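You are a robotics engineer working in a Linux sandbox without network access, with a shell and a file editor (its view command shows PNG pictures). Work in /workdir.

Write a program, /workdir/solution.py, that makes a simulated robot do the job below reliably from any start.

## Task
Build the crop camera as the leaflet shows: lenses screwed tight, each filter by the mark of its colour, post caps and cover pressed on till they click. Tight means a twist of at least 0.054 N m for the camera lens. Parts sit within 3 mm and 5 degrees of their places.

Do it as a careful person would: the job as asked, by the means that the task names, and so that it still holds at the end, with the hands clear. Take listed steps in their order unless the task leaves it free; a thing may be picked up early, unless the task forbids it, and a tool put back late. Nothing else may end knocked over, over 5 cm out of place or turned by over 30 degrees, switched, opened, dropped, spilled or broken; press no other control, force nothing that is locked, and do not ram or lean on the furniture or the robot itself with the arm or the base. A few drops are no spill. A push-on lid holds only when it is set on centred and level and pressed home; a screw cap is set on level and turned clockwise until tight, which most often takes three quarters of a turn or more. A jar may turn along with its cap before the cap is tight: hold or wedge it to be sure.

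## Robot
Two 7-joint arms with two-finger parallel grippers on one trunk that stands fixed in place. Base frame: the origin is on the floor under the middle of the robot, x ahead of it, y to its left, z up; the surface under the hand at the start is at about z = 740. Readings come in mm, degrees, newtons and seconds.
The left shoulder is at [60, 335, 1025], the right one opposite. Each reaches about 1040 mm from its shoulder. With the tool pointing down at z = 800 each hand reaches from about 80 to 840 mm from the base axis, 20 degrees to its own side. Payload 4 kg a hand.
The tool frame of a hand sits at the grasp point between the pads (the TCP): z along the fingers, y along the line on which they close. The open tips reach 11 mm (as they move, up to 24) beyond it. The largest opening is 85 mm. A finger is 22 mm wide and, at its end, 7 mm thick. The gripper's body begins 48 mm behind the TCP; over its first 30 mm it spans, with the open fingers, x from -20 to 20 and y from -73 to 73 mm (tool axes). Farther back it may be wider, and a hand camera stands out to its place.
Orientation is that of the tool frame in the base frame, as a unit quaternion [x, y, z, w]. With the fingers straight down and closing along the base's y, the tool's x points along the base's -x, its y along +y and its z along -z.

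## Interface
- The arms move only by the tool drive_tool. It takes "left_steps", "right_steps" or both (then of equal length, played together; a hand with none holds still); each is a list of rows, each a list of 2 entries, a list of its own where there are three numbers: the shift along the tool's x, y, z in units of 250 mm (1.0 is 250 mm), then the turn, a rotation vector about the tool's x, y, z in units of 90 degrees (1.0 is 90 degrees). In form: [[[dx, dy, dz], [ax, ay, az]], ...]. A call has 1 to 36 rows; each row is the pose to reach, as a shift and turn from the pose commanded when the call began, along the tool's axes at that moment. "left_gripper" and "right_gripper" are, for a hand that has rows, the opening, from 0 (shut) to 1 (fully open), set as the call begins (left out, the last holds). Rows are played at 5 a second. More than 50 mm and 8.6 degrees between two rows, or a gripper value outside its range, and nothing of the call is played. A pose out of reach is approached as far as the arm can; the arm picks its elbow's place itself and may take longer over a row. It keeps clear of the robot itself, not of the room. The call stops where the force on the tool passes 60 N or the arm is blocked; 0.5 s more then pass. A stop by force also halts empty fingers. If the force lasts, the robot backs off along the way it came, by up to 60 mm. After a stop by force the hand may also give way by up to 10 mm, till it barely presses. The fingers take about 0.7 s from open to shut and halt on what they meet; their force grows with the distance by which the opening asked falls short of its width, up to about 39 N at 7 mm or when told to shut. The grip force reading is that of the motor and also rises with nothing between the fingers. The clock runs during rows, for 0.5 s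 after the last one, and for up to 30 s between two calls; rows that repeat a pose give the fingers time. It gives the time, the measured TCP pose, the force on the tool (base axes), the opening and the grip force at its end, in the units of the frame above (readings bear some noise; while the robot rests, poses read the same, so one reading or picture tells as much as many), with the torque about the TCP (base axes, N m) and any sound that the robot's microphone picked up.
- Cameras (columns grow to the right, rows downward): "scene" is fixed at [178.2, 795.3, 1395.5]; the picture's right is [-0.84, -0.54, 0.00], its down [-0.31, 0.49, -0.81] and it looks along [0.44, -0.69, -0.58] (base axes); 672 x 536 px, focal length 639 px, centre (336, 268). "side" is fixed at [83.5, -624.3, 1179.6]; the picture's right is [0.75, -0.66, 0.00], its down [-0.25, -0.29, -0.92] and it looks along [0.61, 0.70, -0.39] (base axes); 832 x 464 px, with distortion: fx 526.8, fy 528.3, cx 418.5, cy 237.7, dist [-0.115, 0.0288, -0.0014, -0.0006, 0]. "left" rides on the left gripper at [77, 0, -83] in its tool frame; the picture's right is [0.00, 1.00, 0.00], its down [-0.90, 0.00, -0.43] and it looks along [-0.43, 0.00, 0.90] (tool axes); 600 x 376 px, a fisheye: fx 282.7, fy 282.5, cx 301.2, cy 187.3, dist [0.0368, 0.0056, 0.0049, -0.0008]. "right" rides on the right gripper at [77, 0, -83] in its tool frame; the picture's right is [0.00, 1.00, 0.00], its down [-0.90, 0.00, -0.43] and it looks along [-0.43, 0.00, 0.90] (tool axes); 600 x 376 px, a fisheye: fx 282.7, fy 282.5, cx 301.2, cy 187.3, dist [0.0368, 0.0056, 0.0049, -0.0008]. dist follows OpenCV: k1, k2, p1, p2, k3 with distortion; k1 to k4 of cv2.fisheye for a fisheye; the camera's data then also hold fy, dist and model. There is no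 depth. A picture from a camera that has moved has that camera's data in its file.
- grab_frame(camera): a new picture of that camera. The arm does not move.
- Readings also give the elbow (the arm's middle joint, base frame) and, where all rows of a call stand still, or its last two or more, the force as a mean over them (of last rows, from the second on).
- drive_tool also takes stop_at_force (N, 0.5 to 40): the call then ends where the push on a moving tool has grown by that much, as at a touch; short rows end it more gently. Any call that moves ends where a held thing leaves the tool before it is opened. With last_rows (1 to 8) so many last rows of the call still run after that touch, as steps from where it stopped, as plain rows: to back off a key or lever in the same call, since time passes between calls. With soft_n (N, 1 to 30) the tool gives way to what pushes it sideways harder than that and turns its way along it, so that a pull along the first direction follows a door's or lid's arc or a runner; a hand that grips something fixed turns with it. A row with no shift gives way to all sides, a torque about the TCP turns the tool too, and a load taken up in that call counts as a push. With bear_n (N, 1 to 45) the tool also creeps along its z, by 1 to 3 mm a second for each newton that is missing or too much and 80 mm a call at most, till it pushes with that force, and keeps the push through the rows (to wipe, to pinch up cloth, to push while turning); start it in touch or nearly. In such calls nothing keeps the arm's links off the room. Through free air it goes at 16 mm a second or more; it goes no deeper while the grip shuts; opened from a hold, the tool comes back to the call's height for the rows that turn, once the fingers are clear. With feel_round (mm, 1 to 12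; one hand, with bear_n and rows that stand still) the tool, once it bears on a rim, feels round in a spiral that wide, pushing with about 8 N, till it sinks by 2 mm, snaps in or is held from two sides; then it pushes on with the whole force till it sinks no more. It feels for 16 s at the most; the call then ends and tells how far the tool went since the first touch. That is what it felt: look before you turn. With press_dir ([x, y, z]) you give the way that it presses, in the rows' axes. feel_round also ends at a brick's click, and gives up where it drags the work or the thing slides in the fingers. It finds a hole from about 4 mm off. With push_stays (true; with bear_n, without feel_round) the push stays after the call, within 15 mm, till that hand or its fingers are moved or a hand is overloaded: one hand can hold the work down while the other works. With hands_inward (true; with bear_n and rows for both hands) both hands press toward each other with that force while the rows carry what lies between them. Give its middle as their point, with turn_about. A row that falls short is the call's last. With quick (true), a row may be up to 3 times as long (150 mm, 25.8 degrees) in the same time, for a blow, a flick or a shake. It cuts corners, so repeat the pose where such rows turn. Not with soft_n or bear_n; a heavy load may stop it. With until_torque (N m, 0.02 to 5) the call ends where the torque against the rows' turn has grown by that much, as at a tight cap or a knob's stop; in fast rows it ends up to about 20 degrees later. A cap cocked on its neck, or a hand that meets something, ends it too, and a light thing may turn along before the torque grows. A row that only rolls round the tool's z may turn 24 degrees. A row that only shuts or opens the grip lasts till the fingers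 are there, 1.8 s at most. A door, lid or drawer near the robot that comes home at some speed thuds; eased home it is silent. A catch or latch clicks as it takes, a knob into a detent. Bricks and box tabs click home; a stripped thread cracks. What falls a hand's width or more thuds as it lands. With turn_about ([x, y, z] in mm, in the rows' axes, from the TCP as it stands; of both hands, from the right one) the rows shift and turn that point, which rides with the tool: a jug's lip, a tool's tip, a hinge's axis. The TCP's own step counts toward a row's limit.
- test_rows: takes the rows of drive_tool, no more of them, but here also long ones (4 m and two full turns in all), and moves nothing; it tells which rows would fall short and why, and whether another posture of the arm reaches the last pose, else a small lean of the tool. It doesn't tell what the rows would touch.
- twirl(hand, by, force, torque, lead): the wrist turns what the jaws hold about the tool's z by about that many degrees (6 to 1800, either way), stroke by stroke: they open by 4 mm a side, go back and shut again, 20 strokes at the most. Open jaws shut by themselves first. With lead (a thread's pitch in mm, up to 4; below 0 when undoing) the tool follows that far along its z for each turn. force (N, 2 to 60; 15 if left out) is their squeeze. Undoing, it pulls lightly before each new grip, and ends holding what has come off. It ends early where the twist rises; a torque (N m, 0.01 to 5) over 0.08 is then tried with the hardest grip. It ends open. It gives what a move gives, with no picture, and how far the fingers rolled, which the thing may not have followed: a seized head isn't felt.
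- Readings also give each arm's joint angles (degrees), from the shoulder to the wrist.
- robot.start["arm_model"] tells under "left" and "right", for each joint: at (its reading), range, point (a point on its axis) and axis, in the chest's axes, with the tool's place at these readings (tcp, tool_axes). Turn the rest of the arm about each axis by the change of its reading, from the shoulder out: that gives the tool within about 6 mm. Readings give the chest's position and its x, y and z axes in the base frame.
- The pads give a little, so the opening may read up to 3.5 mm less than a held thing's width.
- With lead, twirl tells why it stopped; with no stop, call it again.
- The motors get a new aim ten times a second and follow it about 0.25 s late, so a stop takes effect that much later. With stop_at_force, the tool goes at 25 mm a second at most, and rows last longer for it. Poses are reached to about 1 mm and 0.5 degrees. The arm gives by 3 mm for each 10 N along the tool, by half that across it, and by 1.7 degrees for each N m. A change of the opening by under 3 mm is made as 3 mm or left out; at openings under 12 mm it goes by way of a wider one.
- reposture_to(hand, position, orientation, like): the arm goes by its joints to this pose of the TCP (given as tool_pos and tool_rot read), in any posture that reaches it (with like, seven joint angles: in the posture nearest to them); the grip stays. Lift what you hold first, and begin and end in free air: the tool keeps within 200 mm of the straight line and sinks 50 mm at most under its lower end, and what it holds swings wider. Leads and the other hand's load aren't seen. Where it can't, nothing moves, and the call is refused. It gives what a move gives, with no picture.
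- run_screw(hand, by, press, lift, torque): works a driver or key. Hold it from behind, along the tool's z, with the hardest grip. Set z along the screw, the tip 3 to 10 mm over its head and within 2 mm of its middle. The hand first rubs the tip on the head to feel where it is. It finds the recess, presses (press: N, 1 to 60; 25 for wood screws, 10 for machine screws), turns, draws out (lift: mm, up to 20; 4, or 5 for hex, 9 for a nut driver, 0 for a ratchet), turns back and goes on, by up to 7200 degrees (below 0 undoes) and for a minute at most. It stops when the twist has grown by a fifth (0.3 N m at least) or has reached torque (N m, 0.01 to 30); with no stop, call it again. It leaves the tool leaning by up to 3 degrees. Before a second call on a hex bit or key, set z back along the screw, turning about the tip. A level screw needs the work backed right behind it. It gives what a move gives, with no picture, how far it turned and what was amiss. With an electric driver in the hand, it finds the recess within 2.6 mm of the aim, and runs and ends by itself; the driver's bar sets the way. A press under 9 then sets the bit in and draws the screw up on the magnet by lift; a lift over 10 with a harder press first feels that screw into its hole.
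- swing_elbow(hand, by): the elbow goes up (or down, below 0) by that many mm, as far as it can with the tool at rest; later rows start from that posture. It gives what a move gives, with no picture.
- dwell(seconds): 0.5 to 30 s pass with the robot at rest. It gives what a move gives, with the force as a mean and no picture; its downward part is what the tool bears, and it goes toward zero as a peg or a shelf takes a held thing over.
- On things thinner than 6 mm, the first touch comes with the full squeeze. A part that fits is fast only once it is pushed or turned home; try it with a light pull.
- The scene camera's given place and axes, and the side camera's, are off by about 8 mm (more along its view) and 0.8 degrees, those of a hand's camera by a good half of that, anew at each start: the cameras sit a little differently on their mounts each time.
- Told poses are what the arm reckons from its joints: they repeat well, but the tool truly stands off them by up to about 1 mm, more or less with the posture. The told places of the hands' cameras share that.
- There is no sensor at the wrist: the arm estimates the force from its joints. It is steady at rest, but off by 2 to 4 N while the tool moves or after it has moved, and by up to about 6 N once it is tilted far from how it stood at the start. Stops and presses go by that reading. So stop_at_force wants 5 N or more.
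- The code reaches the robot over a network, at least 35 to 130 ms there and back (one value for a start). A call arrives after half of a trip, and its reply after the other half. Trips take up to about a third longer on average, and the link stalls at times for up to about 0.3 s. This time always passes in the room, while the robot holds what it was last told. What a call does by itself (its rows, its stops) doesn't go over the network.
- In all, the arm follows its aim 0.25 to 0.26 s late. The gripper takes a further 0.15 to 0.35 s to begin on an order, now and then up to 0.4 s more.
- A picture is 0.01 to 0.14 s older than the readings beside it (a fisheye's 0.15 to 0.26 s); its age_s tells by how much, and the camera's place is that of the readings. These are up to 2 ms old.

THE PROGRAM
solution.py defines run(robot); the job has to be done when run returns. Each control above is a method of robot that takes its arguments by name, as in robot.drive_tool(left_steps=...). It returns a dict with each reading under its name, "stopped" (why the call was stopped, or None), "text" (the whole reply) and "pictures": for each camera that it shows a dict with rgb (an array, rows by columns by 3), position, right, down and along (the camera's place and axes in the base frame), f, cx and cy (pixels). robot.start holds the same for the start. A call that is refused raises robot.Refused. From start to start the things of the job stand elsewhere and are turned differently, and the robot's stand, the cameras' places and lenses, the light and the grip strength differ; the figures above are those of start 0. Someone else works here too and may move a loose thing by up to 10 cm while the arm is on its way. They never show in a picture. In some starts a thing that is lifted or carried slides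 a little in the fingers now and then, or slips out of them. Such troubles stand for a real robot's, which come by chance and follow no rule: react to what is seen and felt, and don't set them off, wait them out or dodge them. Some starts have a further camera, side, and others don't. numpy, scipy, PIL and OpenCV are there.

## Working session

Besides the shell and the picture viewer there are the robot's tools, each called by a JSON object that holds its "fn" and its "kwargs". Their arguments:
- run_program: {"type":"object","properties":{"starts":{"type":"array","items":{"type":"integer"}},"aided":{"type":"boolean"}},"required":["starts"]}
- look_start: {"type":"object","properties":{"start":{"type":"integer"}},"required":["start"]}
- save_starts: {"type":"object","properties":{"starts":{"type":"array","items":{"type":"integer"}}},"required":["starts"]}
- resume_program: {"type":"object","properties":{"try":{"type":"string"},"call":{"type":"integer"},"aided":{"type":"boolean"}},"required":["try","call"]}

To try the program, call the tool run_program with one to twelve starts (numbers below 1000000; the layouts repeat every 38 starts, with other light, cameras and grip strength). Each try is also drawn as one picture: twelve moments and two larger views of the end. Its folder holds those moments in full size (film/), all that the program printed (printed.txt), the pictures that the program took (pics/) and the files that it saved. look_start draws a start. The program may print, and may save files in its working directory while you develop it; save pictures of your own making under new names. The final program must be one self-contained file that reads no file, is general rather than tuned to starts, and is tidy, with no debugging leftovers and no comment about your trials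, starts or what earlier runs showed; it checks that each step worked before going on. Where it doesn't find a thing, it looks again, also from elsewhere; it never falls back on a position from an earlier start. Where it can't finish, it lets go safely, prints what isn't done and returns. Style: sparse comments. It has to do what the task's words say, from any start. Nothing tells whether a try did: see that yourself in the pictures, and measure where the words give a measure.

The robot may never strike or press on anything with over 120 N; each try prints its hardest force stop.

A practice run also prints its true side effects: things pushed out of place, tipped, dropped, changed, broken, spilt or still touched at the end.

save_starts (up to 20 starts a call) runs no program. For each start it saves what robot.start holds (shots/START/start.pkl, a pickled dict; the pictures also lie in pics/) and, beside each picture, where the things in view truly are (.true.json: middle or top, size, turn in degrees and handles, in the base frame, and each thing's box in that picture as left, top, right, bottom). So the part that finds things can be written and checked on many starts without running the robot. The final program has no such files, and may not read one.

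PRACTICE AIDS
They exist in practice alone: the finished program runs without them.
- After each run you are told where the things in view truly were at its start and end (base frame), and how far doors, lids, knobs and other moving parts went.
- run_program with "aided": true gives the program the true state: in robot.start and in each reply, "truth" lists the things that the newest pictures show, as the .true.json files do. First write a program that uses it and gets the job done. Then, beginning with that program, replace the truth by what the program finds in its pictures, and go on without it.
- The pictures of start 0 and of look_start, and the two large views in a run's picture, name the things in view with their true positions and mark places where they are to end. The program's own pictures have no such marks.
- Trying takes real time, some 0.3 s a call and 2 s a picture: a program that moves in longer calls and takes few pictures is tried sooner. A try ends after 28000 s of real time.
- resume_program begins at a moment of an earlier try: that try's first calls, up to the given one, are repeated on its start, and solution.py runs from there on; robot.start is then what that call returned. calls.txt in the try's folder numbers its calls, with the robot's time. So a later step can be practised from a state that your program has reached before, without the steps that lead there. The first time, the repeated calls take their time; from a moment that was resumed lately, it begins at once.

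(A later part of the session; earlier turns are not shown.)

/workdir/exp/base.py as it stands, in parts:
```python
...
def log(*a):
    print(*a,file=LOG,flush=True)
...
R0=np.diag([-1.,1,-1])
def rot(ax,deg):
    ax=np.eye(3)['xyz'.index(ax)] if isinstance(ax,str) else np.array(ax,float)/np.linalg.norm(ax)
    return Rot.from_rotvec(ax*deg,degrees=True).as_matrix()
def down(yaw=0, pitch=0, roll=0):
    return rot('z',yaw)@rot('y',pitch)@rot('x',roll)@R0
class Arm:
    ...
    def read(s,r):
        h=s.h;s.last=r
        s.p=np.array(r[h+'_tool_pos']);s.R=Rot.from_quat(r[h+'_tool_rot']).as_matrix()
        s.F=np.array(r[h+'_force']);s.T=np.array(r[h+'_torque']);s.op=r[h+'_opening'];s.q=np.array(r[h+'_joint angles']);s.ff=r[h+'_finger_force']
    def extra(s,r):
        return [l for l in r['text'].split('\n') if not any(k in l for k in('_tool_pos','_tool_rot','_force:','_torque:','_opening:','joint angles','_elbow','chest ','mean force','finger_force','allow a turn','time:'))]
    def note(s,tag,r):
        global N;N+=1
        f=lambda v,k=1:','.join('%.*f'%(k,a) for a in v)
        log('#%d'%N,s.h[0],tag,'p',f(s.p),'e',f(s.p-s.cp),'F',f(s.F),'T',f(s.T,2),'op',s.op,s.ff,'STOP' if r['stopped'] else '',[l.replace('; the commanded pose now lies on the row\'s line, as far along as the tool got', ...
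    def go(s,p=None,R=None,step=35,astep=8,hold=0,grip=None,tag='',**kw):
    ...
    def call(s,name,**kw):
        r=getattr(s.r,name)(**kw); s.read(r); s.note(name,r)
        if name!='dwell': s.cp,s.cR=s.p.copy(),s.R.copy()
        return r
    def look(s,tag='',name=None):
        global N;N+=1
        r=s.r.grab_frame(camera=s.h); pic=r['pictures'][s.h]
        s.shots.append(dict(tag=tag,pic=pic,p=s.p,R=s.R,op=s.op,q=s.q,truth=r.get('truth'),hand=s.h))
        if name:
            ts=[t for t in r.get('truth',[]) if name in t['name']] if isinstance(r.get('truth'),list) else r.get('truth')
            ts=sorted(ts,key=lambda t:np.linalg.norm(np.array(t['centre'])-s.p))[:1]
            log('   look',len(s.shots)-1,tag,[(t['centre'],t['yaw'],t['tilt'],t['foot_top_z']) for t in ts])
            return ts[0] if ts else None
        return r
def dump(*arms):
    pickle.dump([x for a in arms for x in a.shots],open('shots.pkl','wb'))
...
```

```bash
cd /workdir; cat $(ls -d runs/* | tail -1)/log.txt | cut -c1-260
```

```text
#1 l  p 399.9,120.1,800.3 e -0.1,0.1,0.3 F 1.4,-2.1,-2.1 T 0.32,0.32,-0.06 op 0.0 31.6  
#2 l  p 400.3,120.6,768.1 e 0.3,0.6,0.1 F 0.0,-1.4,0.9 T 0.36,-0.01,0.05 op 0.0 31.2  
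#3 l touch p 400.1,120.4,763.8 e 0.1,0.4,7.8 F -0.1,-2.0,2.6 T 0.34,0.06,-0.09 op 0.0 31.0 stopped in row 10 (left hand): the force on the tool changed by as much as was asked; the commanded pose now lies on the row's line, as far along as the tool got ["stopp
#4 l  p 399.9,120.0,779.8 e -0.1,0.0,-0.2 F -0.8,-1.0,-1.1 T 0.27,-0.16,-0.15 op 0.0 31.4  
#5 l  p 399.6,119.8,767.9 e -0.4,-0.2,-0.1 F 0.4,-2.6,1.4 T 0.42,0.23,0.01 op 17.9 0.0  
#6 l touch p 399.7,119.5,764.0 e -0.3,-0.5,8.0 F -0.7,-2.5,1.4 T 0.43,0.08,0.07 op 17.9 0.0 stopped in row 10 (left hand): the force on the tool changed by as much as was asked; the commanded pose now lies on the row's line, as far along as the tool got ["stop
#7 l  p 400.1,120.4,780.3 e 0.1,0.4,0.3 F 1.7,-0.9,-0.8 T 0.29,0.33,-0.01 op 17.9 0.1  
#8 l  p 399.9,120.1,766.2 e -0.1,0.1,0.2 F 0.3,-2.1,-1.5 T 0.48,0.02,-0.07 op 43.9 0.0  
#9 l touch p 399.8,120.0,761.8 e -0.2,0.0,7.8 F 1.0,-2.6,2.0 T 0.52,0.13,-0.02 op 43.9 0.1 stopped in row 8 (left hand): the force on the tool changed by as much as was asked; the commanded pose now lies on the row's line, as far along as the tool got ["stoppe
#10 l  p 400.2,120.4,780.2 e 0.2,0.4,0.2 F -0.8,-2.7,-0.6 T 0.57,-0.08,-0.06 op 43.9 0.0  
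#11 l  p 400.1,120.3,755.2 e 0.1,0.3,0.2 F 0.0,-0.5,0.0 T 0.18,0.15,-0.02 op 85.1 0.2  
#12 l touch p 400.5,120.3,750.5 e 0.5,0.3,7.5 F -0.8,-1.2,1.2 T 0.29,0.07,-0.05 op 85.1 0.3 stopped in row 11 (left hand): the force on the tool changed by as much as was asked; the commanded pose now lies on the row's line, as far along as the tool got ["stop
#13 l  p 400.1,120.3,780.9 e 0.1,0.3,0.9 F -0.7,-2.5,-2.9 T 0.42,0.14,-0.20 op 85.1 0.1  
#14 l  p 488.4,300.7,820.3 e -0.6,0.7,0.3 F 0.6,-2.7,-1.1 T 0.51,0.22,-0.02 op 60.5 0.1  
#15 l  p 488.0,300.5,761.9 e -1.0,0.5,-0.1 F -0.6,-1.8,2.4 T 0.42,-0.05,-0.02 op 60.5 0.1  
   look 0 pre [([489.0, 300.0, 745.0], -79.0, 0, [740.0, 751.0])]
#17 l grip p 488.3,300.5,762.4 e -0.7,0.5,0.4 F -0.3,-1.9,2.1 T 0.33,0.02,-0.08 op 43.2 38.4  
   look 1 held [([488.0, 300.0, 745.0], -79.0, 0, [740.0, 751.0])]
#19 l  p 488.5,300.3,830.3 e -0.5,0.3,0.3 F 0.6,-2.0,-1.0 T 0.46,0.29,-0.10 op 43.2 38.5  
   look 2 lifted [([489.0, 300.0, 813.0], -79.0, 0, [808.0, 819.0])]
#21 l  p 610.4,151.8,830.0 e 0.4,1.8,0.0 F 1.4,-0.8,0.6 T 0.23,0.14,-0.07 op 43.2 38.5  
#22 l  p 610.2,150.5,812.0 e 0.2,0.5,0.0 F -1.0,-0.3,0.4 T 0.26,-0.01,-0.03 op 43.2 38.3  
   look 3 over [([610.0, 150.0, 795.0], -90.0, 0, [789.0, 801.0])]
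#24 l lower p 610.3,150.8,787.5 e 0.3,0.8,3.5 F 0.7,-3.6,0.8 T 0.67,0.18,-0.05 op 43.2 38.7 stopped in row 19 (left hand): the force on the tool changed by as much as was asked; the commanded pose now lies on the row's line, as far along as the tool got ["stop
   look 4 down [([610.0, 150.0, 770.0], -90.0, 0, [765.0, 776.0])]
#26 l  p 610.3,150.6,787.5 e 0.0,-0.2,0.0 F 0.6,-3.8,0.5 T 0.67,0.14,-0.08 op 56.4 0.1  
#27 l  p 609.8,150.5,839.7 e -0.2,0.5,-0.3 F 1.3,-0.4,-0.9 T 0.09,0.19,0.01 op 55.9 0.1  
   look 5 placed [([610.0, 150.0, 770.0], -90.0, 0, [765.0, 776.0])]
#29 l  p 683.9,416.2,840.2 e 0.1,0.3,0.2 F -0.4,-1.1,1.4 T 0.18,0.01,-0.13 op 42.1 0.0  
#30 l  p 683.2,416.1,773.3 e -0.6,0.2,0.3 F 1.8,-0.5,-0.7 T 0.11,0.27,-0.15 op 42.1 0.1  
   look 6 pre [([703.0, 432.0, 751.0], -140.0, 5, [740.0, 763.0])]
#32 l grip p 683.3,415.9,773.7 e -0.5,-0.0,0.7 F 1.3,-0.6,-0.9 T 0.09,0.24,-0.23 op 26.5 38.8  
   look 7 held [([703.0, 432.0, 751.0], -140.0, 5, [740.0, 763.0])]
#34 l  p 683.4,415.7,840.4 e -0.4,-0.2,0.4 F -1.4,-0.5,-1.6 T 0.09,-0.06,-0.20 op 26.5 39.0  
   look 8 lifted [([705.0, 433.0, 820.0], -140.0, 4, [812.0, 828.0])]
#36 l  p 609.4,124.7,839.5 e -0.6,-0.3,-0.5 F 0.6,-2.0,-2.0 T 0.40,0.22,-0.19 op 26.5 38.6  
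#37 l  p 610.2,125.2,814.6 e 0.2,0.2,-0.4 F -0.7,-1.3,-0.5 T 0.22,-0.13,0.02 op 26.0 38.5  
   look 9 over [([610.0, 153.0, 794.0], -90.0, 3, [787.0, 801.0])]
#39 l lower p 610.1,124.8,811.7 e 0.1,-0.2,25.7 F 0.2,-0.8,0.8 T 0.25,0.13,0.02 op 26.0 39.2 stopped in row 6 (left hand): the force on the tool changed by as much as was asked; the commanded pose now lies on the row's line, as far along as the tool got ["stop
   look 10 down [([610.0, 152.0, 791.0], -90.0, 3, [785.0, 796.0])]
#41 l  p 610.1,124.8,811.7 e 0.0,0.0,0.0 F 0.3,-0.9,0.5 T 0.29,0.12,0.01 op 36.3 0.0  
#42 l  p 610.0,150.3,840.4 e 0.0,0.3,0.4 F -0.5,-1.4,-1.7 T 0.41,0.04,-0.07 op 36.3 0.1  
   look 11 placed [([610.0, 152.0, 791.0], -90.0, 0, [786.0, 796.0])]
#44 l  p 535.6,161.2,830.7 e -0.4,0.2,0.7 F 0.8,0.5,0.3 T -0.05,0.11,-0.14 op 31.5 0.1  
#45 l  p 538.1,161.2,771.2 e 2.1,0.2,5.2 F 0.0,-0.1,7.9 T 0.13,-0.17,0.00 op 32.4 1.6  
   look 12 pre [([536.0, 161.0, 747.0], 108.0, 0, [740.0, 754.0])]
#47 l grip p 538.3,160.7,771.1 e 2.3,-0.3,5.1 F 2.4,0.4,6.3 T 0.16,0.05,0.12 op 14.7 39.0  
#48 l  p 535.8,161.3,830.4 e -0.2,0.3,0.4 F 0.5,-1.5,0.3 T 0.21,0.18,-0.08 op 14.7 39.0  
   look 13 lifted [([536.0, 160.0, 806.0], 105.0, 1, [799.0, 814.0])]
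#50 l  p 609.9,236.2,829.9 e -0.1,0.2,-0.1 F 1.0,-3.3,-3.8 T 0.50,0.07,-0.06 op 14.7 38.2  
#51 l  p 611.0,236.3,826.1 e 1.0,0.3,11.1 F -3.7,-0.8,16.8 T 0.38,0.27,-0.02 op 14.7 38.9  
   look 14 over [([611.0, 236.0, 803.0], 105.0, 2, [795.0, 810.0])]
#53 l lower p 611.0,237.1,826.0 e 1.0,1.1,28.0 F 0.0,-1.6,0.4 T 0.41,0.21,0.03 op 14.7 38.7 stopped in row 8 (left hand): the force on the tool changed by as much as was asked; the commanded pose now lies on the row's line, as far along as the tool got ["stopp
   look 15 down [([611.0, 236.0, 803.0], 105.0, 5, [795.0, 811.0])]
#55 l press p 611.0,236.7,825.9 e 0.0,-0.4,1.9 F 0.6,-0.6,4.5 T 0.34,0.20,0.03 op 14.7 38.8  
#56 l press p 611.1,236.4,825.9 e 0.1,-0.7,3.9 F 0.3,-0.6,5.8 T 0.34,0.21,0.02 op 14.7 38.3  
#57 l press p 611.3,236.3,825.9 e 0.3,-0.8,5.9 F -0.5,-0.3,9.1 T 0.35,0.28,0.02 op 14.7 38.8  
#58 l press p 611.6,236.1,825.8 e 0.6,-1.0,7.8 F -1.6,-0.1,12.2 T 0.35,0.29,0.00 op 14.7 39.2  
#59 l press p 611.7,236.2,825.6 e 0.7,-0.9,9.6 F -1.8,-0.7,15.2 T 0.35,0.31,0.00 op 14.7 38.7  
#60 l press p 612.1,236.1,825.6 e 1.1,-1.0,11.6 F -2.5,-0.5,17.9 T 0.35,0.37,0.00 op 14.7 39.0  
   look 16 pressed [([612.0, 235.0, 803.0], 105.0, 4, [795.0, 810.0])]
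#62 l  p 611.7,236.0,825.7 e 0.7,-1.1,11.7 F 1.4,-1.6,-0.6 T 0.35,0.33,-0.03 op 29.7 0.0  
#63 l  p 609.1,234.9,839.5 e -0.9,-1.1,-0.5 F -0.6,-1.4,-1.2 T 0.33,0.00,-0.10 op 29.7 0.1  
   look 17 placed [([468.0, 145.0, 747.0], 137.0, 0, [740.0, 754.0])]
#65 l  p 466.9,144.2,829.3 e -1.1,-0.8,-0.7 F 0.3,-1.5,-0.7 T 0.37,0.16,-0.07 op 32.9 0.0  
#66 l  p 466.6,144.2,765.0 e -1.4,-0.8,-1.0 F 1.5,-1.4,-0.4 T 0.29,0.28,-0.11 op 32.9 0.1  
   look 18 pre [([468.0, 145.0, 747.0], 137.0, 0, [740.0, 754.0])]
#68 l grip p 466.9,144.3,765.3 e -1.1,-0.7,-0.7 F 1.0,-0.9,-0.6 T 0.27,0.20,-0.08 op 14.7 38.4  
#69 l  p 467.2,144.2,830.5 e -0.8,-0.8,0.5 F -0.2,-0.8,-1.2 T 0.27,0.02,-0.12 op 14.7 39.0  
   look 19 lifted [([467.0, 145.0, 812.0], 137.0, 0, [805.0, 819.0])]
#71 l  p 608.9,63.1,829.6 e -1.1,-0.9,-0.4 F 0.9,-0.2,-1.2 T 0.05,0.27,-0.03 op 14.7 38.9  
#72 l  p 610.0,63.4,820.7 e 0.0,-0.6,5.7 F -0.8,1.5,8.4 T 0.22,0.35,-0.12 op 14.7 38.7  
   look 20 over [([610.0, 65.0, 803.0], 137.0, 5, [795.0, 811.0])]
#74 l lower p 610.1,63.6,820.8 e 0.1,-0.4,22.8 F 0.2,0.3,-0.2 T 0.05,0.23,-0.01 op 14.7 38.6 stopped in row 7 (left hand): the force on the tool changed by as much as was asked; the commanded pose now lies on the row's line, as far along as the tool got ["stop
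   look 21 down [([610.0, 65.0, 803.0], 137.0, 5, [795.0, 811.0])]
#76 l press p 609.9,63.3,820.8 e -0.2,-0.3,2.0 F 1.2,1.0,2.1 T 0.08,0.19,0.01 op 14.7 38.6  
#77 l press p 609.8,63.2,820.8 e -0.3,-0.4,4.0 F 0.5,1.7,5.0 T 0.05,0.21,0.00 op 14.7 38.6  
#78 l press p 610.0,63.1,820.7 e -0.1,-0.5,5.9 F -0.4,2.2,7.9 T 0.04,0.25,0.00 op 14.7 38.9  
#79 l press p 610.3,62.9,820.7 e 0.2,-0.7,7.9 F -0.6,1.9,10.6 T 0.01,0.24,0.00 op 14.7 39.2  
#80 l press p 610.5,62.9,820.6 e 0.4,-0.7,9.8 F -1.4,2.3,13.2 T 0.06,0.28,0.00 op 14.7 39.0  
#81 l press p 610.6,62.9,820.3 e 0.5,-0.7,11.5 F -2.4,2.9,16.2 T 0.10,0.33,0.01 op 14.7 38.8  
   look 22 pressed [([611.0, 64.0, 803.0], 137.0, 6, [795.0, 811.0])]
#83 l  p 611.4,62.5,820.6 e 1.3,-1.1,11.8 F -0.5,-0.6,-1.4 T 0.09,0.01,-0.07 op 29.9 0.0  
#84 l  p 609.0,63.7,839.4 e -1.0,-0.3,-0.6 F 1.8,-0.2,0.3 T 0.13,0.42,-0.04 op 29.9 0.0  
   look 23 placed [([612.0, 64.0, 803.0], 137.0, 6, [795.0, 811.0])]
```

```bash
cd /workdir; python3 - <<'E'
s=open('exp/base.py').read()
s=s.replace("""r['stopped'] or '',s.extra(r) or '')""","""'STOP' if r['stopped'] else '',[l.replace('; the commanded pose now lies on the row\\'s line, as far along as the tool got','').replace('the force on the tool changed by as much as was asked','force') for l in s.extra(r)] or '')""")
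s=s.replace("""for t in ts])
""","""for t in ts])
            return ts[0] if ts else None
""")
open('exp/base.py','w').write(s)
E
cat > exp/e3.py <<'E'
def run(robot):
    L,R=Arm(robot,'left'),Arm(robot,'right')
    try:
        L.go(L.cp+[0,0,3],rot('x',-3)@L.cR,hold=2); t=L.look('over','mount')
        L.go(L.cp+[610-t['centre'][0],150-t['centre'][1],0],hold=2); t=L.look('over','mount')
        L.go(L.cp-[0,0,32],step=1.5,stop_at_force=6,tag='lower'); t=L.look('down','mount')
        if t['centre'][2]>775:
            L.go(hold=3,bear_n=10,feel_round=3,tag='feel');t=L.look('down','mount')
        L.go(grip=34,hold=4); L.go([610,150,840],down(90)); L.look('placed','mount')
        for c,y,yaw in(((536,161),236,0),((468,145),64,90)):
            L.go([*c,830],down(yaw),grip=32);L.go([*c,766],hold=1)
            L.go(grip=0,hold=5,tag='grip');L.go([*c,830])
            L.go([610,y,830]);L.go([610,y,815],hold=2);t=L.look('over','cap')
            L.go(L.cp+[610-t['centre'][0],y-t['centre'][1],0],hold=2)
            L.go(L.cp-[0,0,17],step=0.7,stop_at_force=5,tag='lower'); L.look('down','cap')
            for k in range(14):
                L.go(L.cp-[0,0,2.5],step=0.7,hold=2,tag='press')
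                if 'click' in L.last['text'] or abs(L.F[2])>40: break
            L.look('pressed','cap')
            L.go(L.p,hold=2)
            L.go(grip=26,hold=4); L.go([610,y,840]); L.look('placed','cap')
        L.go([500,400,950],down(90))
        R.go([610,-148,820],down(-90),grip=36); R.go([610,-148,779],hold=1);R.look('pre','lens')
        R.go(grip=0,hold=5,tag='grip');R.go([610,-148,840]);R.look('lifted','lens')
        R.go([610,93,840]);R.go([610,93,826],hold=2);t=R.look('over','lens')
        R.go(R.cp+[610-t['centre'][0],93-t['centre'][1],0],hold=2);t=R.look('over','lens')
        R.go(R.cp-[0,0,24],step=0.7,stop_at_force=5,tag='lower'); R.look('down','lens')
    finally: dump(L,R)
E
cat exp/base.py exp/e3.py > solution.py
```

```text
(no output)
```

{"fn": "resume_program", "kwargs": {"try": "005_start0", "call": 37, "aided": true}}

```text
start 0: the program ran to its end; ended at 172 s after 76 calls; force stops 0; side effects: cc lens2 is still touched; picture: runs/006_start0/film.png
truly, at the start (base frame, mm): four-sensor board middle [489.0, 300.0, 745.0], turned -79.0 degrees; lens mount middle [703.0, 432.0, 751.0], turned -140.0 degrees; band filter middle [383.0, -147.0, 746.0], turned -127.0 degrees; band filter middle [513.0, 54.0, 746.0], turned 7.0 degrees; band filter middle [413.0, -228.0, 746.0], turned -161.0 degrees; band filter middle [468.0, -50.0, 746.0], turned -84.0 degrees; camera lens middle [616.0, 3.0, 751.0], turned -66.0 degrees; camera lens middle [659.0, -113.0, 749.0], turned -122.0 degrees; camera lens middle [610.0, -148.0, 754.0], turned -90.0 degrees; camera lens middle [534.0, -74.0, 749.0], turned -120.0 degrees; post cap middle [536.0, 161.0, 747.0], turned 108.0 degrees; post cap middle [468.0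, 145.0, 747.0], turned 137.0 degrees; camera cover middle [836.0, -173.0, 762.0], turned 107.0 degrees; camera back middle [610.0, 150.0, 767.0], turned -90.0 degrees
truly, at the end (base frame, mm): four-sensor board middle [610.0, 150.0, 770.0], turned -90.0 degrees; lens mount middle [610.0, 150.0, 772.0], turned -90.0 degrees; band filter middle [383.0, -147.0, 746.0], turned -127.0 degrees; band filter middle [513.0, 54.0, 746.0], turned 7.0 degrees; band filter middle [413.0, -228.0, 746.0], turned -161.0 degrees; band filter middle [468.0, -50.0, 746.0], turned -84.0 degrees; camera lens middle [616.0, 3.0, 751.0], turned -66.0 degrees; camera lens middle [659.0, -113.0, 749.0], turned -122.0 degrees; camera lens middle [610.0, 93.0, 785.0], turned -90.0 degrees; camera lens middle [534.0, -74.0, 749.0], turned -120.0 degrees; post cap middle [610.0, 236.0, 784.0], turned 111.0 degrees; post cap middle [610.0, 64.0, 784.0], turned 137.0 degrees; camera cover middle [836.0, -173.0, 762.0], turned 107.0 degrees; camera back middle [610.0, 150.0, 767.0], turned -90.0 degrees; camera leaflet middle [903.0, 208.0, 873.0], turned -92.0 degrees
```

```bash
cd /workdir; cat $(ls -d runs/* | tail -1)/log.txt | cut -c1-260
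```

```text
#1 l  p 609.8,125.0,817.8 e 0.0,-0.1,0.2 F 0.9,-0.5,-2.2 T 0.18,0.16,-0.03 op 26.0 38.5  
   look 0 over [([610.0, 151.0, 795.0], -90.0, 4, [786.0, 805.0])]
#3 l  p 610.2,123.9,817.9 e 0.4,-0.2,0.3 F 0.2,-0.4,-1.6 T 0.27,0.11,-0.04 op 26.0 38.8  
   look 1 over [([610.0, 150.0, 796.0], -90.0, 4, [786.0, 805.0])]
#5 l lower p 609.9,123.8,793.8 e 0.1,-0.3,8.2 F -1.5,-1.7,1.1 T 0.24,-0.10,-0.07 op 26.0 39.1 STOP ['stopped in row 20 (left hand): force']
   look 2 down [([610.0, 150.0, 773.0], -90.0, 2, [766.0, 779.0])]
#7 l  p 610.0,123.8,793.9 e 0.1,0.0,0.1 F -1.6,-0.9,0.3 T 0.22,-0.12,-0.04 op 34.5 0.1  
#8 l  p 609.1,150.0,840.0 e -0.9,0.0,0.0 F -0.1,-0.8,0.7 T 0.20,0.03,0.00 op 34.5 0.1  
   look 3 placed [([610.0, 150.0, 772.0], -90.0, 0, [767.0, 777.0])]
#10 l  p 536.0,161.6,829.5 e 0.0,0.6,-0.5 F -0.3,-1.5,0.2 T 0.25,0.06,-0.05 op 31.5 0.0  
#11 l  p 535.3,160.7,765.2 e -0.7,-0.3,-0.8 F 1.3,-0.7,-1.7 T 0.22,0.16,0.06 op 31.5 0.0  
#12 l grip p 535.5,161.0,765.5 e -0.5,0.0,-0.5 F 1.2,-0.4,-0.9 T 0.21,0.10,0.06 op 14.7 38.5  
#13 l  p 535.7,161.2,830.1 e -0.3,0.2,0.1 F -0.5,-1.3,0.3 T 0.37,0.02,-0.04 op 14.7 39.2  
#14 l  p 610.3,236.1,829.4 e 0.3,0.1,-0.6 F -0.5,-2.2,0.0 T 0.47,-0.05,-0.03 op 14.7 38.8  
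#15 l  p 609.5,235.7,814.6 e -0.5,-0.3,-0.4 F 0.2,-1.6,0.1 T 0.50,0.08,0.07 op 14.7 38.7  
   look 4 over [([610.0, 236.0, 796.0], 108.0, 0, [789.0, 803.0])]
#17 l  p 609.4,235.7,814.6 e -0.6,-0.3,-0.4 F 0.2,-1.7,0.0 T 0.51,0.09,0.07 op 14.7 38.8  
#18 l lower p 609.5,235.8,803.7 e -0.5,-0.2,5.7 F 1.5,-1.5,1.2 T 0.23,0.35,-0.08 op 14.7 39.3 STOP ['stopped in row 22 (left hand): force']
   look 5 down [([610.0, 236.0, 785.0], 108.0, 0, [778.0, 792.0])]
#20 l press p 609.6,235.8,803.6 e 0.1,0.0,2.4 F 0.6,-1.2,4.4 T 0.24,0.37,-0.07 op 14.7 38.6  
#21 l press p 609.6,235.7,803.6 e 0.1,-0.1,4.9 F -1.2,-0.7,9.5 T 0.24,0.41,-0.07 op 14.7 38.9  
#22 l press p 609.7,235.7,803.5 e 0.2,-0.1,7.3 F -2.3,-0.3,12.8 T 0.25,0.44,-0.08 op 14.7 38.8  
#23 l press p 609.9,235.7,803.4 e 0.4,-0.1,9.7 F -4.2,0.1,17.9 T 0.27,0.46,-0.08 op 14.7 38.5  
#24 l press p 609.9,235.8,801.9 e 0.4,0.0,10.7 F -5.2,0.1,19.8 T 0.34,0.52,-0.08 op 14.7 39.0  ['heard: snap']
#25 l press p 610.2,235.6,801.1 e 0.7,-0.2,12.4 F -5.4,0.1,21.7 T 0.34,0.61,-0.11 op 14.7 38.9  
#26 l press p 610.3,235.7,800.3 e 0.8,-0.1,14.1 F -7.0,0.4,24.4 T 0.31,0.56,-0.09 op 14.7 39.1  
#27 l press p 610.4,235.7,800.2 e 0.9,-0.1,16.5 F -8.8,1.0,29.7 T 0.28,0.65,-0.09 op 14.7 39.2  
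#28 l press p 610.4,235.7,800.1 e 0.9,-0.1,18.9 F -9.9,1.4,32.9 T 0.24,0.70,-0.11 op 14.7 39.5  
#29 l press p 610.4,235.7,800.1 e 0.9,-0.1,21.4 F -10.5,0.8,37.6 T 0.22,0.76,-0.11 op 14.7 39.0  
#30 l press p 610.4,235.7,800.1 e 0.9,-0.1,23.9 F -10.1,1.7,40.6 T 0.19,0.80,-0.12 op 14.7 39.1  
   look 6 pressed [([611.0, 236.0, 784.0], 111.0, 0, [777.0, 791.0])]
#32 l  p 610.5,235.7,800.1 e 0.1,0.0,0.0 F 0.7,-1.9,3.2 T 0.23,0.42,-0.14 op 14.7 39.0  
#33 l  p 610.5,235.7,800.2 e 0.1,0.0,0.1 F 1.6,-1.9,0.4 T 0.37,0.39,-0.12 op 26.5 0.1  
#34 l  p 610.0,236.7,839.4 e 0.0,0.7,-0.6 F -1.0,-1.7,-0.3 T 0.28,-0.23,-0.11 op 26.5 0.1  
   look 7 placed [([610.0, 236.0, 784.0], 111.0, 0, [777.0, 791.0])]
#36 l  p 468.1,144.8,829.8 e 0.1,-0.2,-0.2 F 1.2,0.0,0.5 T 0.02,0.13,0.02 op 32.4 0.0  
#37 l  p 468.2,145.7,764.9 e 0.2,0.7,-1.1 F 2.7,-1.3,-0.3 T 0.31,0.46,-0.06 op 32.4 0.1  
#38 l grip p 468.5,144.7,765.1 e 0.5,-0.3,-0.9 F 1.3,-1.7,-0.5 T 0.49,0.29,-0.12 op 14.7 38.9  
#39 l  p 468.0,145.0,829.9 e 0.0,0.0,-0.1 F 0.6,-1.5,-0.9 T 0.25,0.13,-0.07 op 14.7 38.6  
#40 l  p 611.1,63.8,829.3 e 1.1,-0.2,-0.7 F 1.3,-2.1,-1.7 T 0.22,0.36,-0.12 op 14.7 39.1  
#41 l  p 610.6,63.9,814.6 e 0.6,-0.1,-0.4 F -2.4,0.0,0.1 T 0.10,-0.18,-0.05 op 14.7 38.5  
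   look 8 over [([610.0, 64.0, 797.0], 137.0, 0, [790.0, 804.0])]
#43 l  p 610.6,64.0,814.6 e 0.6,0.0,-0.4 F -2.4,0.0,0.1 T 0.10,-0.18,-0.06 op 14.7 38.9  
#44 l lower p 610.6,63.8,803.2 e 0.6,-0.2,5.2 F -2.7,-1.3,1.5 T 0.07,-0.27,0.09 op 14.7 38.8 STOP ['stopped in row 21 (left hand): force']
   look 9 down [([611.0, 64.0, 785.0], 137.0, 0, [778.0, 792.0])]
#46 l press p 610.7,63.6,803.2 e 0.1,-0.2,2.5 F -3.6,-0.7,4.5 T 0.07,-0.25,0.09 op 14.7 38.4  
#47 l press p 610.7,63.5,803.1 e 0.1,-0.3,4.9 F -4.5,-0.8,8.6 T 0.09,-0.22,0.10 op 14.7 38.9  
#48 l press p 610.7,63.5,803.1 e 0.1,-0.3,7.4 F -5.6,-0.2,11.7 T 0.12,-0.19,0.09 op 14.7 38.5  
#49 l press p 610.7,63.5,803.0 e 0.1,-0.3,9.8 F -7.3,0.8,16.2 T 0.13,-0.14,0.10 op 14.7 38.7  
#50 l press p 610.7,63.4,802.9 e 0.1,-0.4,12.2 F -8.4,1.4,19.2 T 0.15,-0.12,0.11 op 14.7 38.4  
#51 l press p 610.5,63.4,801.5 e -0.1,-0.4,13.3 F -10.4,1.7,22.2 T 0.23,-0.05,0.09 op 14.7 39.4  ['heard: snap']
#52 l press p 610.3,63.3,800.6 e -0.3,-0.5,14.9 F -10.9,1.8,23.8 T 0.30,0.15,0.00 op 14.7 38.7  
#53 l press p 610.3,63.2,800.2 e -0.3,-0.6,17.0 F -11.9,2.4,26.7 T 0.30,0.17,0.04 op 14.7 39.1  
#54 l press p 610.4,63.1,800.2 e -0.2,-0.7,19.5 F -13.5,3.3,31.3 T 0.31,0.24,0.01 op 14.7 39.0  
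#55 l press p 610.4,63.0,800.2 e -0.2,-0.8,22.0 F -14.4,3.9,34.4 T 0.35,0.32,0.03 op 14.7 38.8  
#56 l press p 610.4,62.9,800.1 e -0.2,-0.9,24.4 F -16.1,4.8,38.8 T 0.38,0.36,0.01 op 14.7 38.7  
#57 l press p 610.4,62.5,800.4 e -0.2,-1.3,27.2 F -17.2,5.5,41.8 T 0.40,0.39,0.02 op 14.7 38.9  
   look 10 pressed [([610.0, 64.0, 784.0], 137.0, 0, [777.0, 791.0])]
#59 l  p 610.3,62.5,800.5 e -0.1,0.0,0.1 F -2.3,-1.1,1.2 T 0.15,-0.10,0.04 op 14.7 38.5  
#60 l  p 610.3,62.5,800.5 e -0.1,0.0,0.1 F -1.7,-0.4,0.5 T 0.10,-0.09,0.10 op 26.0 0.1  
#61 l  p 610.0,64.4,840.5 e 0.0,0.4,0.5 F 0.0,-1.3,-1.5 T 0.32,0.11,-0.16 op 26.0 0.1  
   look 11 placed [([610.0, 64.0, 784.0], 137.0, 0, [777.0, 791.0])]
#63 l  p 500.3,400.6,949.6 e 0.3,0.6,-0.4 F -0.9,-1.2,-0.6 T 0.33,0.00,-0.08 op 26.0 0.2  
#64 r  p 610.2,-148.1,819.7 e 0.2,-0.1,-0.3 F 0.1,-0.3,0.4 T -0.08,-0.09,0.34 op 36.3 0.0  
#65 r  p 610.4,-147.8,778.9 e 0.4,0.2,-0.1 F 0.1,0.6,1.3 T -0.12,-0.10,0.21 op 36.3 0.0  
   look 0 pre [([610.0, -148.0, 754.0], -90.0, 0, [743.0, 766.0])]
#67 r grip p 610.5,-147.8,779.3 e 0.5,0.2,0.3 F 0.1,0.6,1.8 T -0.11,-0.11,0.20 op 17.9 38.9  
#68 r  p 610.0,-148.4,840.8 e 0.0,-0.4,0.8 F -0.9,-0.8,-1.5 T -0.06,-0.30,0.13 op 17.9 39.0  
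   look 1 lifted [([610.0, -148.0, 816.0], -90.0, 0, [804.0, 827.0])]
#70 r  p 609.8,93.4,840.3 e -0.2,0.4,0.3 F 0.0,-2.2,1.3 T 0.24,0.18,0.17 op 17.9 39.1  
#71 r  p 610.3,92.7,826.5 e 0.3,-0.3,0.5 F 0.1,-0.9,0.2 T 0.00,0.00,0.11 op 17.9 39.3  
   look 2 over [([610.0, 93.0, 801.0], -90.0, 0, [790.0, 813.0])]
#73 r  p 610.3,92.7,826.5 e 0.3,-0.3,0.5 F 0.2,-0.8,0.2 T -0.01,0.02,0.11 op 17.9 39.2  
   look 3 over [([610.0, 93.0, 802.0], -90.0, 0, [790.0, 813.0])]
#75 r lower p 610.3,93.2,810.0 e 0.3,0.2,8.0 F -0.3,-0.2,0.0 T -0.03,0.01,0.12 op 17.9 38.8 STOP ['stopped in row 31 (right hand): force']
   look 4 down [([610.0, 93.0, 785.0], -90.0, 0, [774.0, 797.0])]
```

```bash
cd /workdir; tail -3 runs/006_start0/calls.txt; cat > exp/e4.py <<'E'
def run(robot):
    L,R=Arm(robot,'left'),Arm(robot,'right')
    try:
        R.go(grip=30,hold=4); R.look('released','lens')
        R.go([610.3,93.2,813],hold=1); R.go(grip=0,hold=4)
        for k in range(8):
            r=R.call('twirl',hand='right',by=180,force=15,torque=0.07,lead=1); t=R.look('tw','lens')
            log('  q7',R.q[6],'yaw',Rot.from_matrix(R.R@R0.T).as_euler('zyx',degrees=True),r['time'],r['stopped'])
    finally: dump(L,R)
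E
cat exp/base.py exp/e4.py > solution.py
```

```text
111 164.9 s grab_frame
112 171.7 s drive_tool
113 171.8 s grab_frame
```

{"fn": "resume_program", "kwargs": {"try": "006_start0", "call": 112, "aided": true}}

```text
start 0: the program ran to its end; ended at 310 s after 20 calls; force stops 0; side effects: cc cap1 is still touched; picture: runs/007_start0/film.png
truly, at the start (base frame, mm): four-sensor board middle [489.0, 300.0, 745.0], turned -79.0 degrees; lens mount middle [703.0, 432.0, 751.0], turned -140.0 degrees; band filter middle [383.0, -147.0, 746.0], turned -127.0 degrees; band filter middle [513.0, 54.0, 746.0], turned 7.0 degrees; band filter middle [413.0, -228.0, 746.0], turned -161.0 degrees; band filter middle [468.0, -50.0, 746.0], turned -84.0 degrees; camera lens middle [616.0, 3.0, 751.0], turned -66.0 degrees; camera lens middle [659.0, -113.0, 749.0], turned -122.0 degrees; camera lens middle [610.0, -148.0, 754.0], turned -90.0 degrees; camera lens middle [534.0, -74.0, 749.0], turned -120.0 degrees; post cap middle [536.0, 161.0, 747.0], turned 108.0 degrees; post cap middle [468.0, 145.0, 747.0], turned 137.0 degrees; camera cover middle [836.0, -173.0, 762.0], turned 107.0 degrees; camera back middle [610.0, 150.0, 767.0], turned -90.0 degrees
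truly, at the end (base frame, mm): four-sensor board middle [609.0, 149.0, 770.0], turned -90.0 degrees; lens mount middle [609.0, 150.0, 772.0], turned -90.0 degrees; band filter middle [383.0, -147.0, 746.0], turned -127.0 degrees; band filter middle [513.0, 54.0, 746.0], turned 7.0 degrees; band filter middle [413.0, -228.0, 746.0], turned -161.0 degrees; band filter middle [468.0, -50.0, 746.0], turned -84.0 degrees; camera lens middle [616.0, 3.0, 751.0], turned -66.0 degrees; camera lens middle [659.0, -113.0, 749.0], turned -122.0 degrees; camera lens middle [609.0, 93.0, 782.0], turned -88.0 degrees; camera lens middle [534.0, -74.0, 749.0], turned -120.0 degrees; post cap middle [610.0, 235.0, 784.0], turned 111.0 degrees; post cap middle [610.0, 63.0, 784.0], turned 137.0 degrees; camera cover middle [836.0, -173.0, 762.0], turned 107.0 degrees; camera back middle [610.0, 149.0, 767.0], turned -90.0 degrees; camera leaflet middle [903.0, 208.0, 873.0], turned -92.0 degrees
```

```bash
cd /workdir; cat $(ls -d runs/* | tail -1)/log.txt | cut -c1-500
```

```text
#1 r  p 610.3,93.2,810.1 e 0.0,0.0,0.0 F -0.4,-0.1,-0.6 T -0.05,0.02,0.12 op 30.4 0.1  
   look 0 released [([610.0, 93.0, 785.0], -90.0, 0, [774.0, 797.0])]
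#3 r  p 610.1,93.2,812.2 e -0.2,0.0,-0.8 F 1.1,0.3,0.6 T -0.06,0.21,0.12 op 30.4 0.1  
#4 r  p 610.1,93.2,812.2 e -0.2,0.0,-0.8 F 1.0,0.2,0.7 T -0.04,0.22,0.11 op 17.9 39.2  
#5 r twirl p 610.0,93.2,811.8 e -0.3,0.0,-1.2 F 0.3,-0.1,0.4 T -0.13,0.08,0.23 op 26.5 0.0  ['fingers rolled: 180.0', 'strokes: 2']
   look 1 tw [([610.0, 93.0, 785.0], 90.0, 0, [773.0, 796.0])]
  q7 -123.3 yaw [90.   -0.16 -0.  ] 186.1 None
#7 r twirl p 609.4,93.1,811.2 e -0.6,-0.1,-0.6 F 0.1,-0.7,0.4 T -0.01,0.11,0.23 op 26.5 0.0  ['fingers rolled: 180.0', 'strokes: 2']
   look 2 tw [([610.0, 94.0, 784.0], -90.0, 0, [773.0, 796.0])]
  q7 -122.9 yaw [90.16 -0.24  0.08] 205.1 None
#9 r twirl p 609.8,93.7,810.7 e 0.4,0.6,-0.5 F 0.6,0.7,0.6 T -0.09,0.07,0.13 op 26.5 0.1  ['fingers rolled: 180.0', 'strokes: 2']
   look 3 tw [([610.0, 94.0, 784.0], 90.0, 0, [772.0, 795.0])]
  q7 -122.7 yaw [90.16 -0.24 -0.08] 223.8 None
#11 r twirl p 608.9,93.6,810.3 e -0.9,-0.1,-0.4 F 0.1,-0.7,-0.4 T 0.04,0.03,0.12 op 26.5 0.0  ['fingers rolled: 180.0', 'strokes: 2']
   look 4 tw [([609.0, 94.0, 783.0], -89.0, 0, [772.0, 795.0])]
  q7 -122.6 yaw [90.16 -0.24 -0.4 ] 242.5 None
#13 r twirl p 608.6,94.4,809.8 e -0.3,0.8,-0.5 F 1.5,0.0,-0.8 T -0.01,0.30,0.28 op 26.5 0.1  ['fingers rolled: 180.0', 'strokes: 2']
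   look 5 tw [([609.0, 94.0, 783.0], 91.0, 0, [771.0, 794.0])]
  q7 -122.3 yaw [90.48 -0.41 -0.4 ] 261.2 None
#15 r twirl p 608.4,93.7,809.8 e -0.2,-0.7,0.0 F 1.5,0.5,0.8 T 0.08,0.14,0.14 op 26.5 0.0 STOP ['fingers rolled: 144.0', 'strokes: 3', 'stopped: the twist at the wrist rose to the torque asked for']
   look 6 tw [([609.0, 93.0, 782.0], -85.0, 0, [771.0, 794.0])]
  q7 -61.9 yaw [154.23  -0.42  -0.21] 287.3 the twist at the wrist rose to the torque asked for
#17 r twirl p 608.5,93.2,810.1 e 0.1,-0.5,0.3 F -0.1,1.7,-0.2 T -0.15,0.23,0.21 op 26.5 0.1 STOP ['fingers rolled: 2.0', 'strokes: 2', 'stopped: the twist at the wrist rose to the torque asked for']
   look 7 tw [([609.0, 93.0, 782.0], -88.0, 0, [771.0, 794.0])]
  q7 -64.5 yaw [151.29  -0.44  -0.11] 298.6 the twist at the wrist rose to the torque asked for
#19 r twirl p 609.2,93.0,810.2 e 0.7,-0.2,0.1 F 0.7,-1.3,-0.9 T 0.17,0.23,0.25 op 26.5 0.0 STOP ['fingers rolled: 2.0', 'strokes: 2', 'stopped: the twist at the wrist rose to the torque asked for']
   look 8 tw [([609.0, 93.0, 782.0], -88.0, 0, [771.0, 794.0])]
  q7 -67.5 yaw [148.09  -0.33  -0.09] 310.3 the twist at the wrist rose to the torque asked for
```

```bash
cd /workdir; cat >> exp/base.py <<'E'
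def rows(s,poses,grip=None,tag='',**kw):
    rr=[[list(s.cR.T@(np.array(p)-s.cp)/250),list(Rot.from_matrix(s.cR.T@R).as_rotvec(degrees=True)/90)] for p,R in poses]
    if grip is not None: kw[s.h+'_gripper']=grip/85
    r=s.r.drive_tool(**{s.h+'_steps':rr},**kw); s.read(r); s.cp,s.cR=np.array(poses[-1][0],float),poses[-1][1]; s.note(tag,r)
    if r['stopped'] or 'out of reach' in r['text'] or 'bear_n' in kw: s.cp,s.cR=s.p.copy(),s.R.copy()
    return r
def roll(s,by,step=23,dz=0,**kw):
    n=int(abs(by)/step)+1
    rr=[[[0,0,dz*i/n/250],[0,0,by*i/n/90]] for i in range(1,n+1)]
    q=s.q[6]
    r=s.r.drive_tool(**{s.h+'_steps':rr},**kw); s.read(r); s.cR=s.cR@rot('z',by);s.cp=s.cp+s.cR[:,2]*dz; s.note('roll %.0f got %.1f t%.1f'%(by,s.q[6]-q,r['time']),r)
    if r['stopped'] or 'out of reach' in r['text'] or 'bear_n' in kw: s.cp,s.cR=s.p.copy(),s.R.copy()
    return r
Arm.rows=rows;Arm.roll=roll
E
cat > exp/e4.py <<'E'
def run(robot):
    L,R=Arm(robot,'left'),Arm(robot,'right')
    try:
        R.go(grip=24,hold=3)
        R.go([610.3,93.2,824],hold=1); R.roll(-(R.q[6]*0+0)+-60); log(R.q)
        R.go([610.3,93.2,811],hold=1)
        for k in range(6):
            R.go(grip=15.5,hold=4)
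            try: r=R.roll(240,dz=0.7,until_torque=0.06)
            except robot.Refused as e: log(e); r=R.roll(240,until_torque=0.06)
            R.look('tw','lens')
            if r['stopped']: break
            R.go(grip=23,hold=2); z=R.cp[2]; R.go(R.cp+[0,0,10]); R.roll(-240); R.go(R.cp-[0,0,10])
        for tq in(0.07,0.1,0.15,0.25,0.4):
            r=R.call('twirl',hand='right',by=40,force=15,torque=tq,lead=1); t=R.look('tw %g'%tq,'lens')
            log('  q7',R.q[6],r['time'])
    finally: dump(L,R)
E
cat exp/base.py exp/e4.py > solution.py
```

```text
(no output)
```

{"fn": "resume_program", "kwargs": {"try": "006_start0", "call": 112, "aided": true}}

```text
start 0: the program ran to its end; ended at 211 s after 17 calls; force stops 0; side effects: none; picture: runs/008_start0/film.png
truly, at the start (base frame, mm): four-sensor board middle [489.0, 300.0, 745.0], turned -79.0 degrees; lens mount middle [703.0, 432.0, 751.0], turned -140.0 degrees; band filter middle [383.0, -147.0, 746.0], turned -127.0 degrees; band filter middle [513.0, 54.0, 746.0], turned 7.0 degrees; band filter middle [413.0, -228.0, 746.0], turned -161.0 degrees; band filter middle [468.0, -50.0, 746.0], turned -84.0 degrees; camera lens middle [616.0, 3.0, 751.0], turned -66.0 degrees; camera lens middle [659.0, -113.0, 749.0], turned -122.0 degrees; camera lens middle [610.0, -148.0, 754.0], turned -90.0 degrees; camera lens middle [534.0, -74.0, 749.0], turned -120.0 degrees; post cap middle [536.0, 161.0, 747.0], turned 108.0 degrees; post cap middle [468.0, 145.0, 747.0], turned 137.0 degrees; camera cover middle [836.0, -173.0, 762.0], turned 107.0 degrees; camera back middle [610.0, 150.0, 767.0], turned -90.0 degrees
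truly, at the end (base frame, mm): four-sensor board middle [610.0, 150.0, 770.0], turned -90.0 degrees; lens mount middle [610.0, 150.0, 772.0], turned -90.0 degrees; band filter middle [383.0, -147.0, 746.0], turned -127.0 degrees; band filter middle [513.0, 54.0, 746.0], turned 7.0 degrees; band filter middle [413.0, -228.0, 746.0], turned -161.0 degrees; band filter middle [468.0, -50.0, 746.0], turned -84.0 degrees; camera lens middle [616.0, 3.0, 751.0], turned -66.0 degrees; camera lens middle [659.0, -113.0, 749.0], turned -122.0 degrees; camera lens middle [610.0, 93.0, 785.0], turned 64.0 degrees; camera lens middle [534.0, -74.0, 749.0], turned -120.0 degrees; post cap middle [610.0, 235.0, 784.0], turned 111.0 degrees; post cap middle [610.0, 63.0, 784.0], turned 137.0 degrees; camera cover middle [836.0, -173.0, 762.0], turned 107.0 degrees; camera back middle [610.0, 149.0, 767.0], turned -90.0 degrees; camera leaflet middle [903.0, 208.0, 873.0], turned -92.0 degrees
```

```bash
cd /workdir; cat $(ls -d runs/* | tail -1)/log.txt | cut -c1-400
```

```text
#1 r  p 610.3,93.2,810.1 e 0.0,0.0,0.0 F -0.4,0.0,-0.6 T -0.05,0.02,0.12 op 24.4 0.1  
#2 r  p 609.6,93.7,823.5 e -0.7,0.5,-0.5 F 0.9,0.2,1.3 T -0.13,0.02,0.16 op 24.4 0.1  
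#3 r roll -60 got 54.0 t176.1 p 609.2,93.0,823.2 e -1.1,-0.2,-0.8 F 1.0,0.0,-0.5 T -0.03,0.15,0.22 op 24.4 0.1  
[ 27.4  70.9 -43.8  34.8  41.3  82.8  99.5]
#4 r  p 609.6,93.1,810.6 e -0.7,-0.1,-0.4 F 0.3,0.5,-0.4 T -0.01,0.23,0.39 op 24.4 0.0  
#5 r  p 609.7,93.0,810.6 e -0.6,-0.2,-0.4 F 1.1,-0.3,-0.5 T -0.02,0.22,0.41 op 17.7 17.7  
#6 r roll 240 got -4.0 t180.1 p 609.8,92.8,810.6 e -0.5,-0.4,0.3 F 0.3,1.1,-0.4 T -0.27,-0.07,0.19 op 17.7 17.9 STOP ['stopped in row 2 (right hand): the torque grew by the amount asked; the commanded pose is now the measured one']
   look 0 tw [([610.0, 93.0, 785.0], -95.0, 0, [774.0, 797.0])]
#8 r twirl p 609.8,92.9,810.5 e 0.0,0.1,-0.1 F 0.8,1.4,1.0 T -0.35,0.22,0.19 op 26.5 0.0  ['fingers rolled: 40.0', 'strokes: 1']
   look 1 tw 0.07 [([610.0, 93.0, 785.0], -135.0, 0, [774.0, 797.0])]
  q7 58.0 186.0
#10 r twirl p 609.9,92.9,810.4 e 0.1,0.0,-0.1 F -0.8,0.8,0.0 T -0.28,-0.25,0.29 op 26.5 0.1  ['fingers rolled: 40.0', 'strokes: 1']
   look 2 tw 0.1 [([610.0, 93.0, 785.0], -175.0, 0, [773.0, 796.0])]
  q7 21.5 191.9
#12 r twirl p 609.8,93.0,810.4 e -0.1,0.1,0.0 F 1.3,0.9,1.0 T 0.21,0.03,0.16 op 26.5 0.0  ['fingers rolled: 40.0', 'strokes: 1']
   look 3 tw 0.15 [([610.0, 92.0, 785.0], 144.0, 0, [773.0, 796.0])]
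  q7 -15.9 197.9
#14 r twirl p 609.9,92.8,810.3 e 0.1,-0.2,-0.1 F 0.3,-1.5,0.7 T 0.18,0.00,0.32 op 26.5 0.1  ['fingers rolled: 40.0', 'strokes: 1']
   look 4 tw 0.25 [([610.0, 93.0, 785.0], 104.0, 0, [773.0, 796.0])]
  q7 -53.5 204.1
#16 r twirl p 609.9,92.6,810.3 e 0.0,-0.2,0.0 F 0.5,0.1,1.2 T 0.06,0.04,0.18 op 26.5 0.0  ['fingers rolled: 40.0', 'strokes: 1']
   look 5 tw 0.4 [([610.0, 93.0, 785.0], 64.0, 0, [773.0, 796.0])]
  q7 -91.1 210.3
```

```bash
cd /workdir; cat > exp/e4.py <<'E'
def run(robot):
    L,R=Arm(robot,'left'),Arm(robot,'right')
    try:
        R.go(grip=24,hold=3)
        R.go([610.3,93.2,824],hold=1); R.roll(-60)
        R.go([610.3,93.2,811],hold=1)
        for k in range(4):
            R.go(grip=15.5,hold=4)
            R.roll(8)
            r=R.roll(232,dz=0.7,until_torque=0.08)
            R.look('tw','lens')
            R.go(grip=23,hold=2); R.go(R.cp+[0,0,10]); R.roll(-(99-R.q[6])/0.92); R.go(R.cp-[0,0,10])
        R.go(grip=15.5,hold=4)
        for k in range(16):
            R.roll(10,step=5); 
            if k%2: R.look('tw','lens')
        for tq in(0.07,0.12,0.25,0.5):
            r=R.call('twirl',hand='right',by=30,force=15,torque=tq,lead=1); t=R.look('tw %g'%tq,'lens')
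            log('  q7',R.q[6],r['time'])
    finally: dump(L,R)
E
cat exp/base.py exp/e4.py > solution.py
```

```text
(no output)
```

{"fn": "resume_program", "kwargs": {"try": "006_start0", "call": 112, "aided": true}}

```text
start 0: the program ran to its end; ended at 276 s after 69 calls; force stops 0; side effects: none; picture: runs/009_start0/film.png
truly, at the start (base frame, mm): four-sensor board middle [489.0, 300.0, 745.0], turned -79.0 degrees; lens mount middle [703.0, 432.0, 751.0], turned -140.0 degrees; band filter middle [383.0, -147.0, 746.0], turned -127.0 degrees; band filter middle [513.0, 54.0, 746.0], turned 7.0 degrees; band filter middle [413.0, -228.0, 746.0], turned -161.0 degrees; band filter middle [468.0, -50.0, 746.0], turned -84.0 degrees; camera lens middle [616.0, 3.0, 751.0], turned -66.0 degrees; camera lens middle [659.0, -113.0, 749.0], turned -122.0 degrees; camera lens middle [610.0, -148.0, 754.0], turned -90.0 degrees; camera lens middle [534.0, -74.0, 749.0], turned -120.0 degrees; post cap middle [536.0, 161.0, 747.0], turned 108.0 degrees; post cap middle [468.0, 145.0, 747.0], turned 137.0 degrees; camera cover middle [836.0, -173.0, 762.0], turned 107.0 degrees; camera back middle [610.0, 150.0, 767.0], turned -90.0 degrees
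truly, at the end (base frame, mm): four-sensor board middle [610.0, 150.0, 770.0], turned -90.0 degrees; lens mount middle [610.0, 150.0, 772.0], turned -90.0 degrees; band filter middle [383.0, -147.0, 746.0], turned -127.0 degrees; band filter middle [513.0, 54.0, 746.0], turned 7.0 degrees; band filter middle [413.0, -228.0, 746.0], turned -161.0 degrees; band filter middle [468.0, -50.0, 746.0], turned -84.0 degrees; camera lens middle [616.0, 3.0, 751.0], turned -66.0 degrees; camera lens middle [659.0, -113.0, 749.0], turned -122.0 degrees; camera lens middle [610.0, 93.0, 783.0], turned -173.0 degrees; camera lens middle [534.0, -74.0, 749.0], turned -120.0 degrees; post cap middle [610.0, 236.0, 784.0], turned 111.0 degrees; post cap middle [610.0, 64.0, 784.0], turned 137.0 degrees; camera cover middle [836.0, -173.0, 762.0], turned 107.0 degrees; camera back middle [610.0, 150.0, 767.0], turned -90.0 degrees; camera leaflet middle [903.0, 208.0, 873.0], turned -92.0 degrees
```

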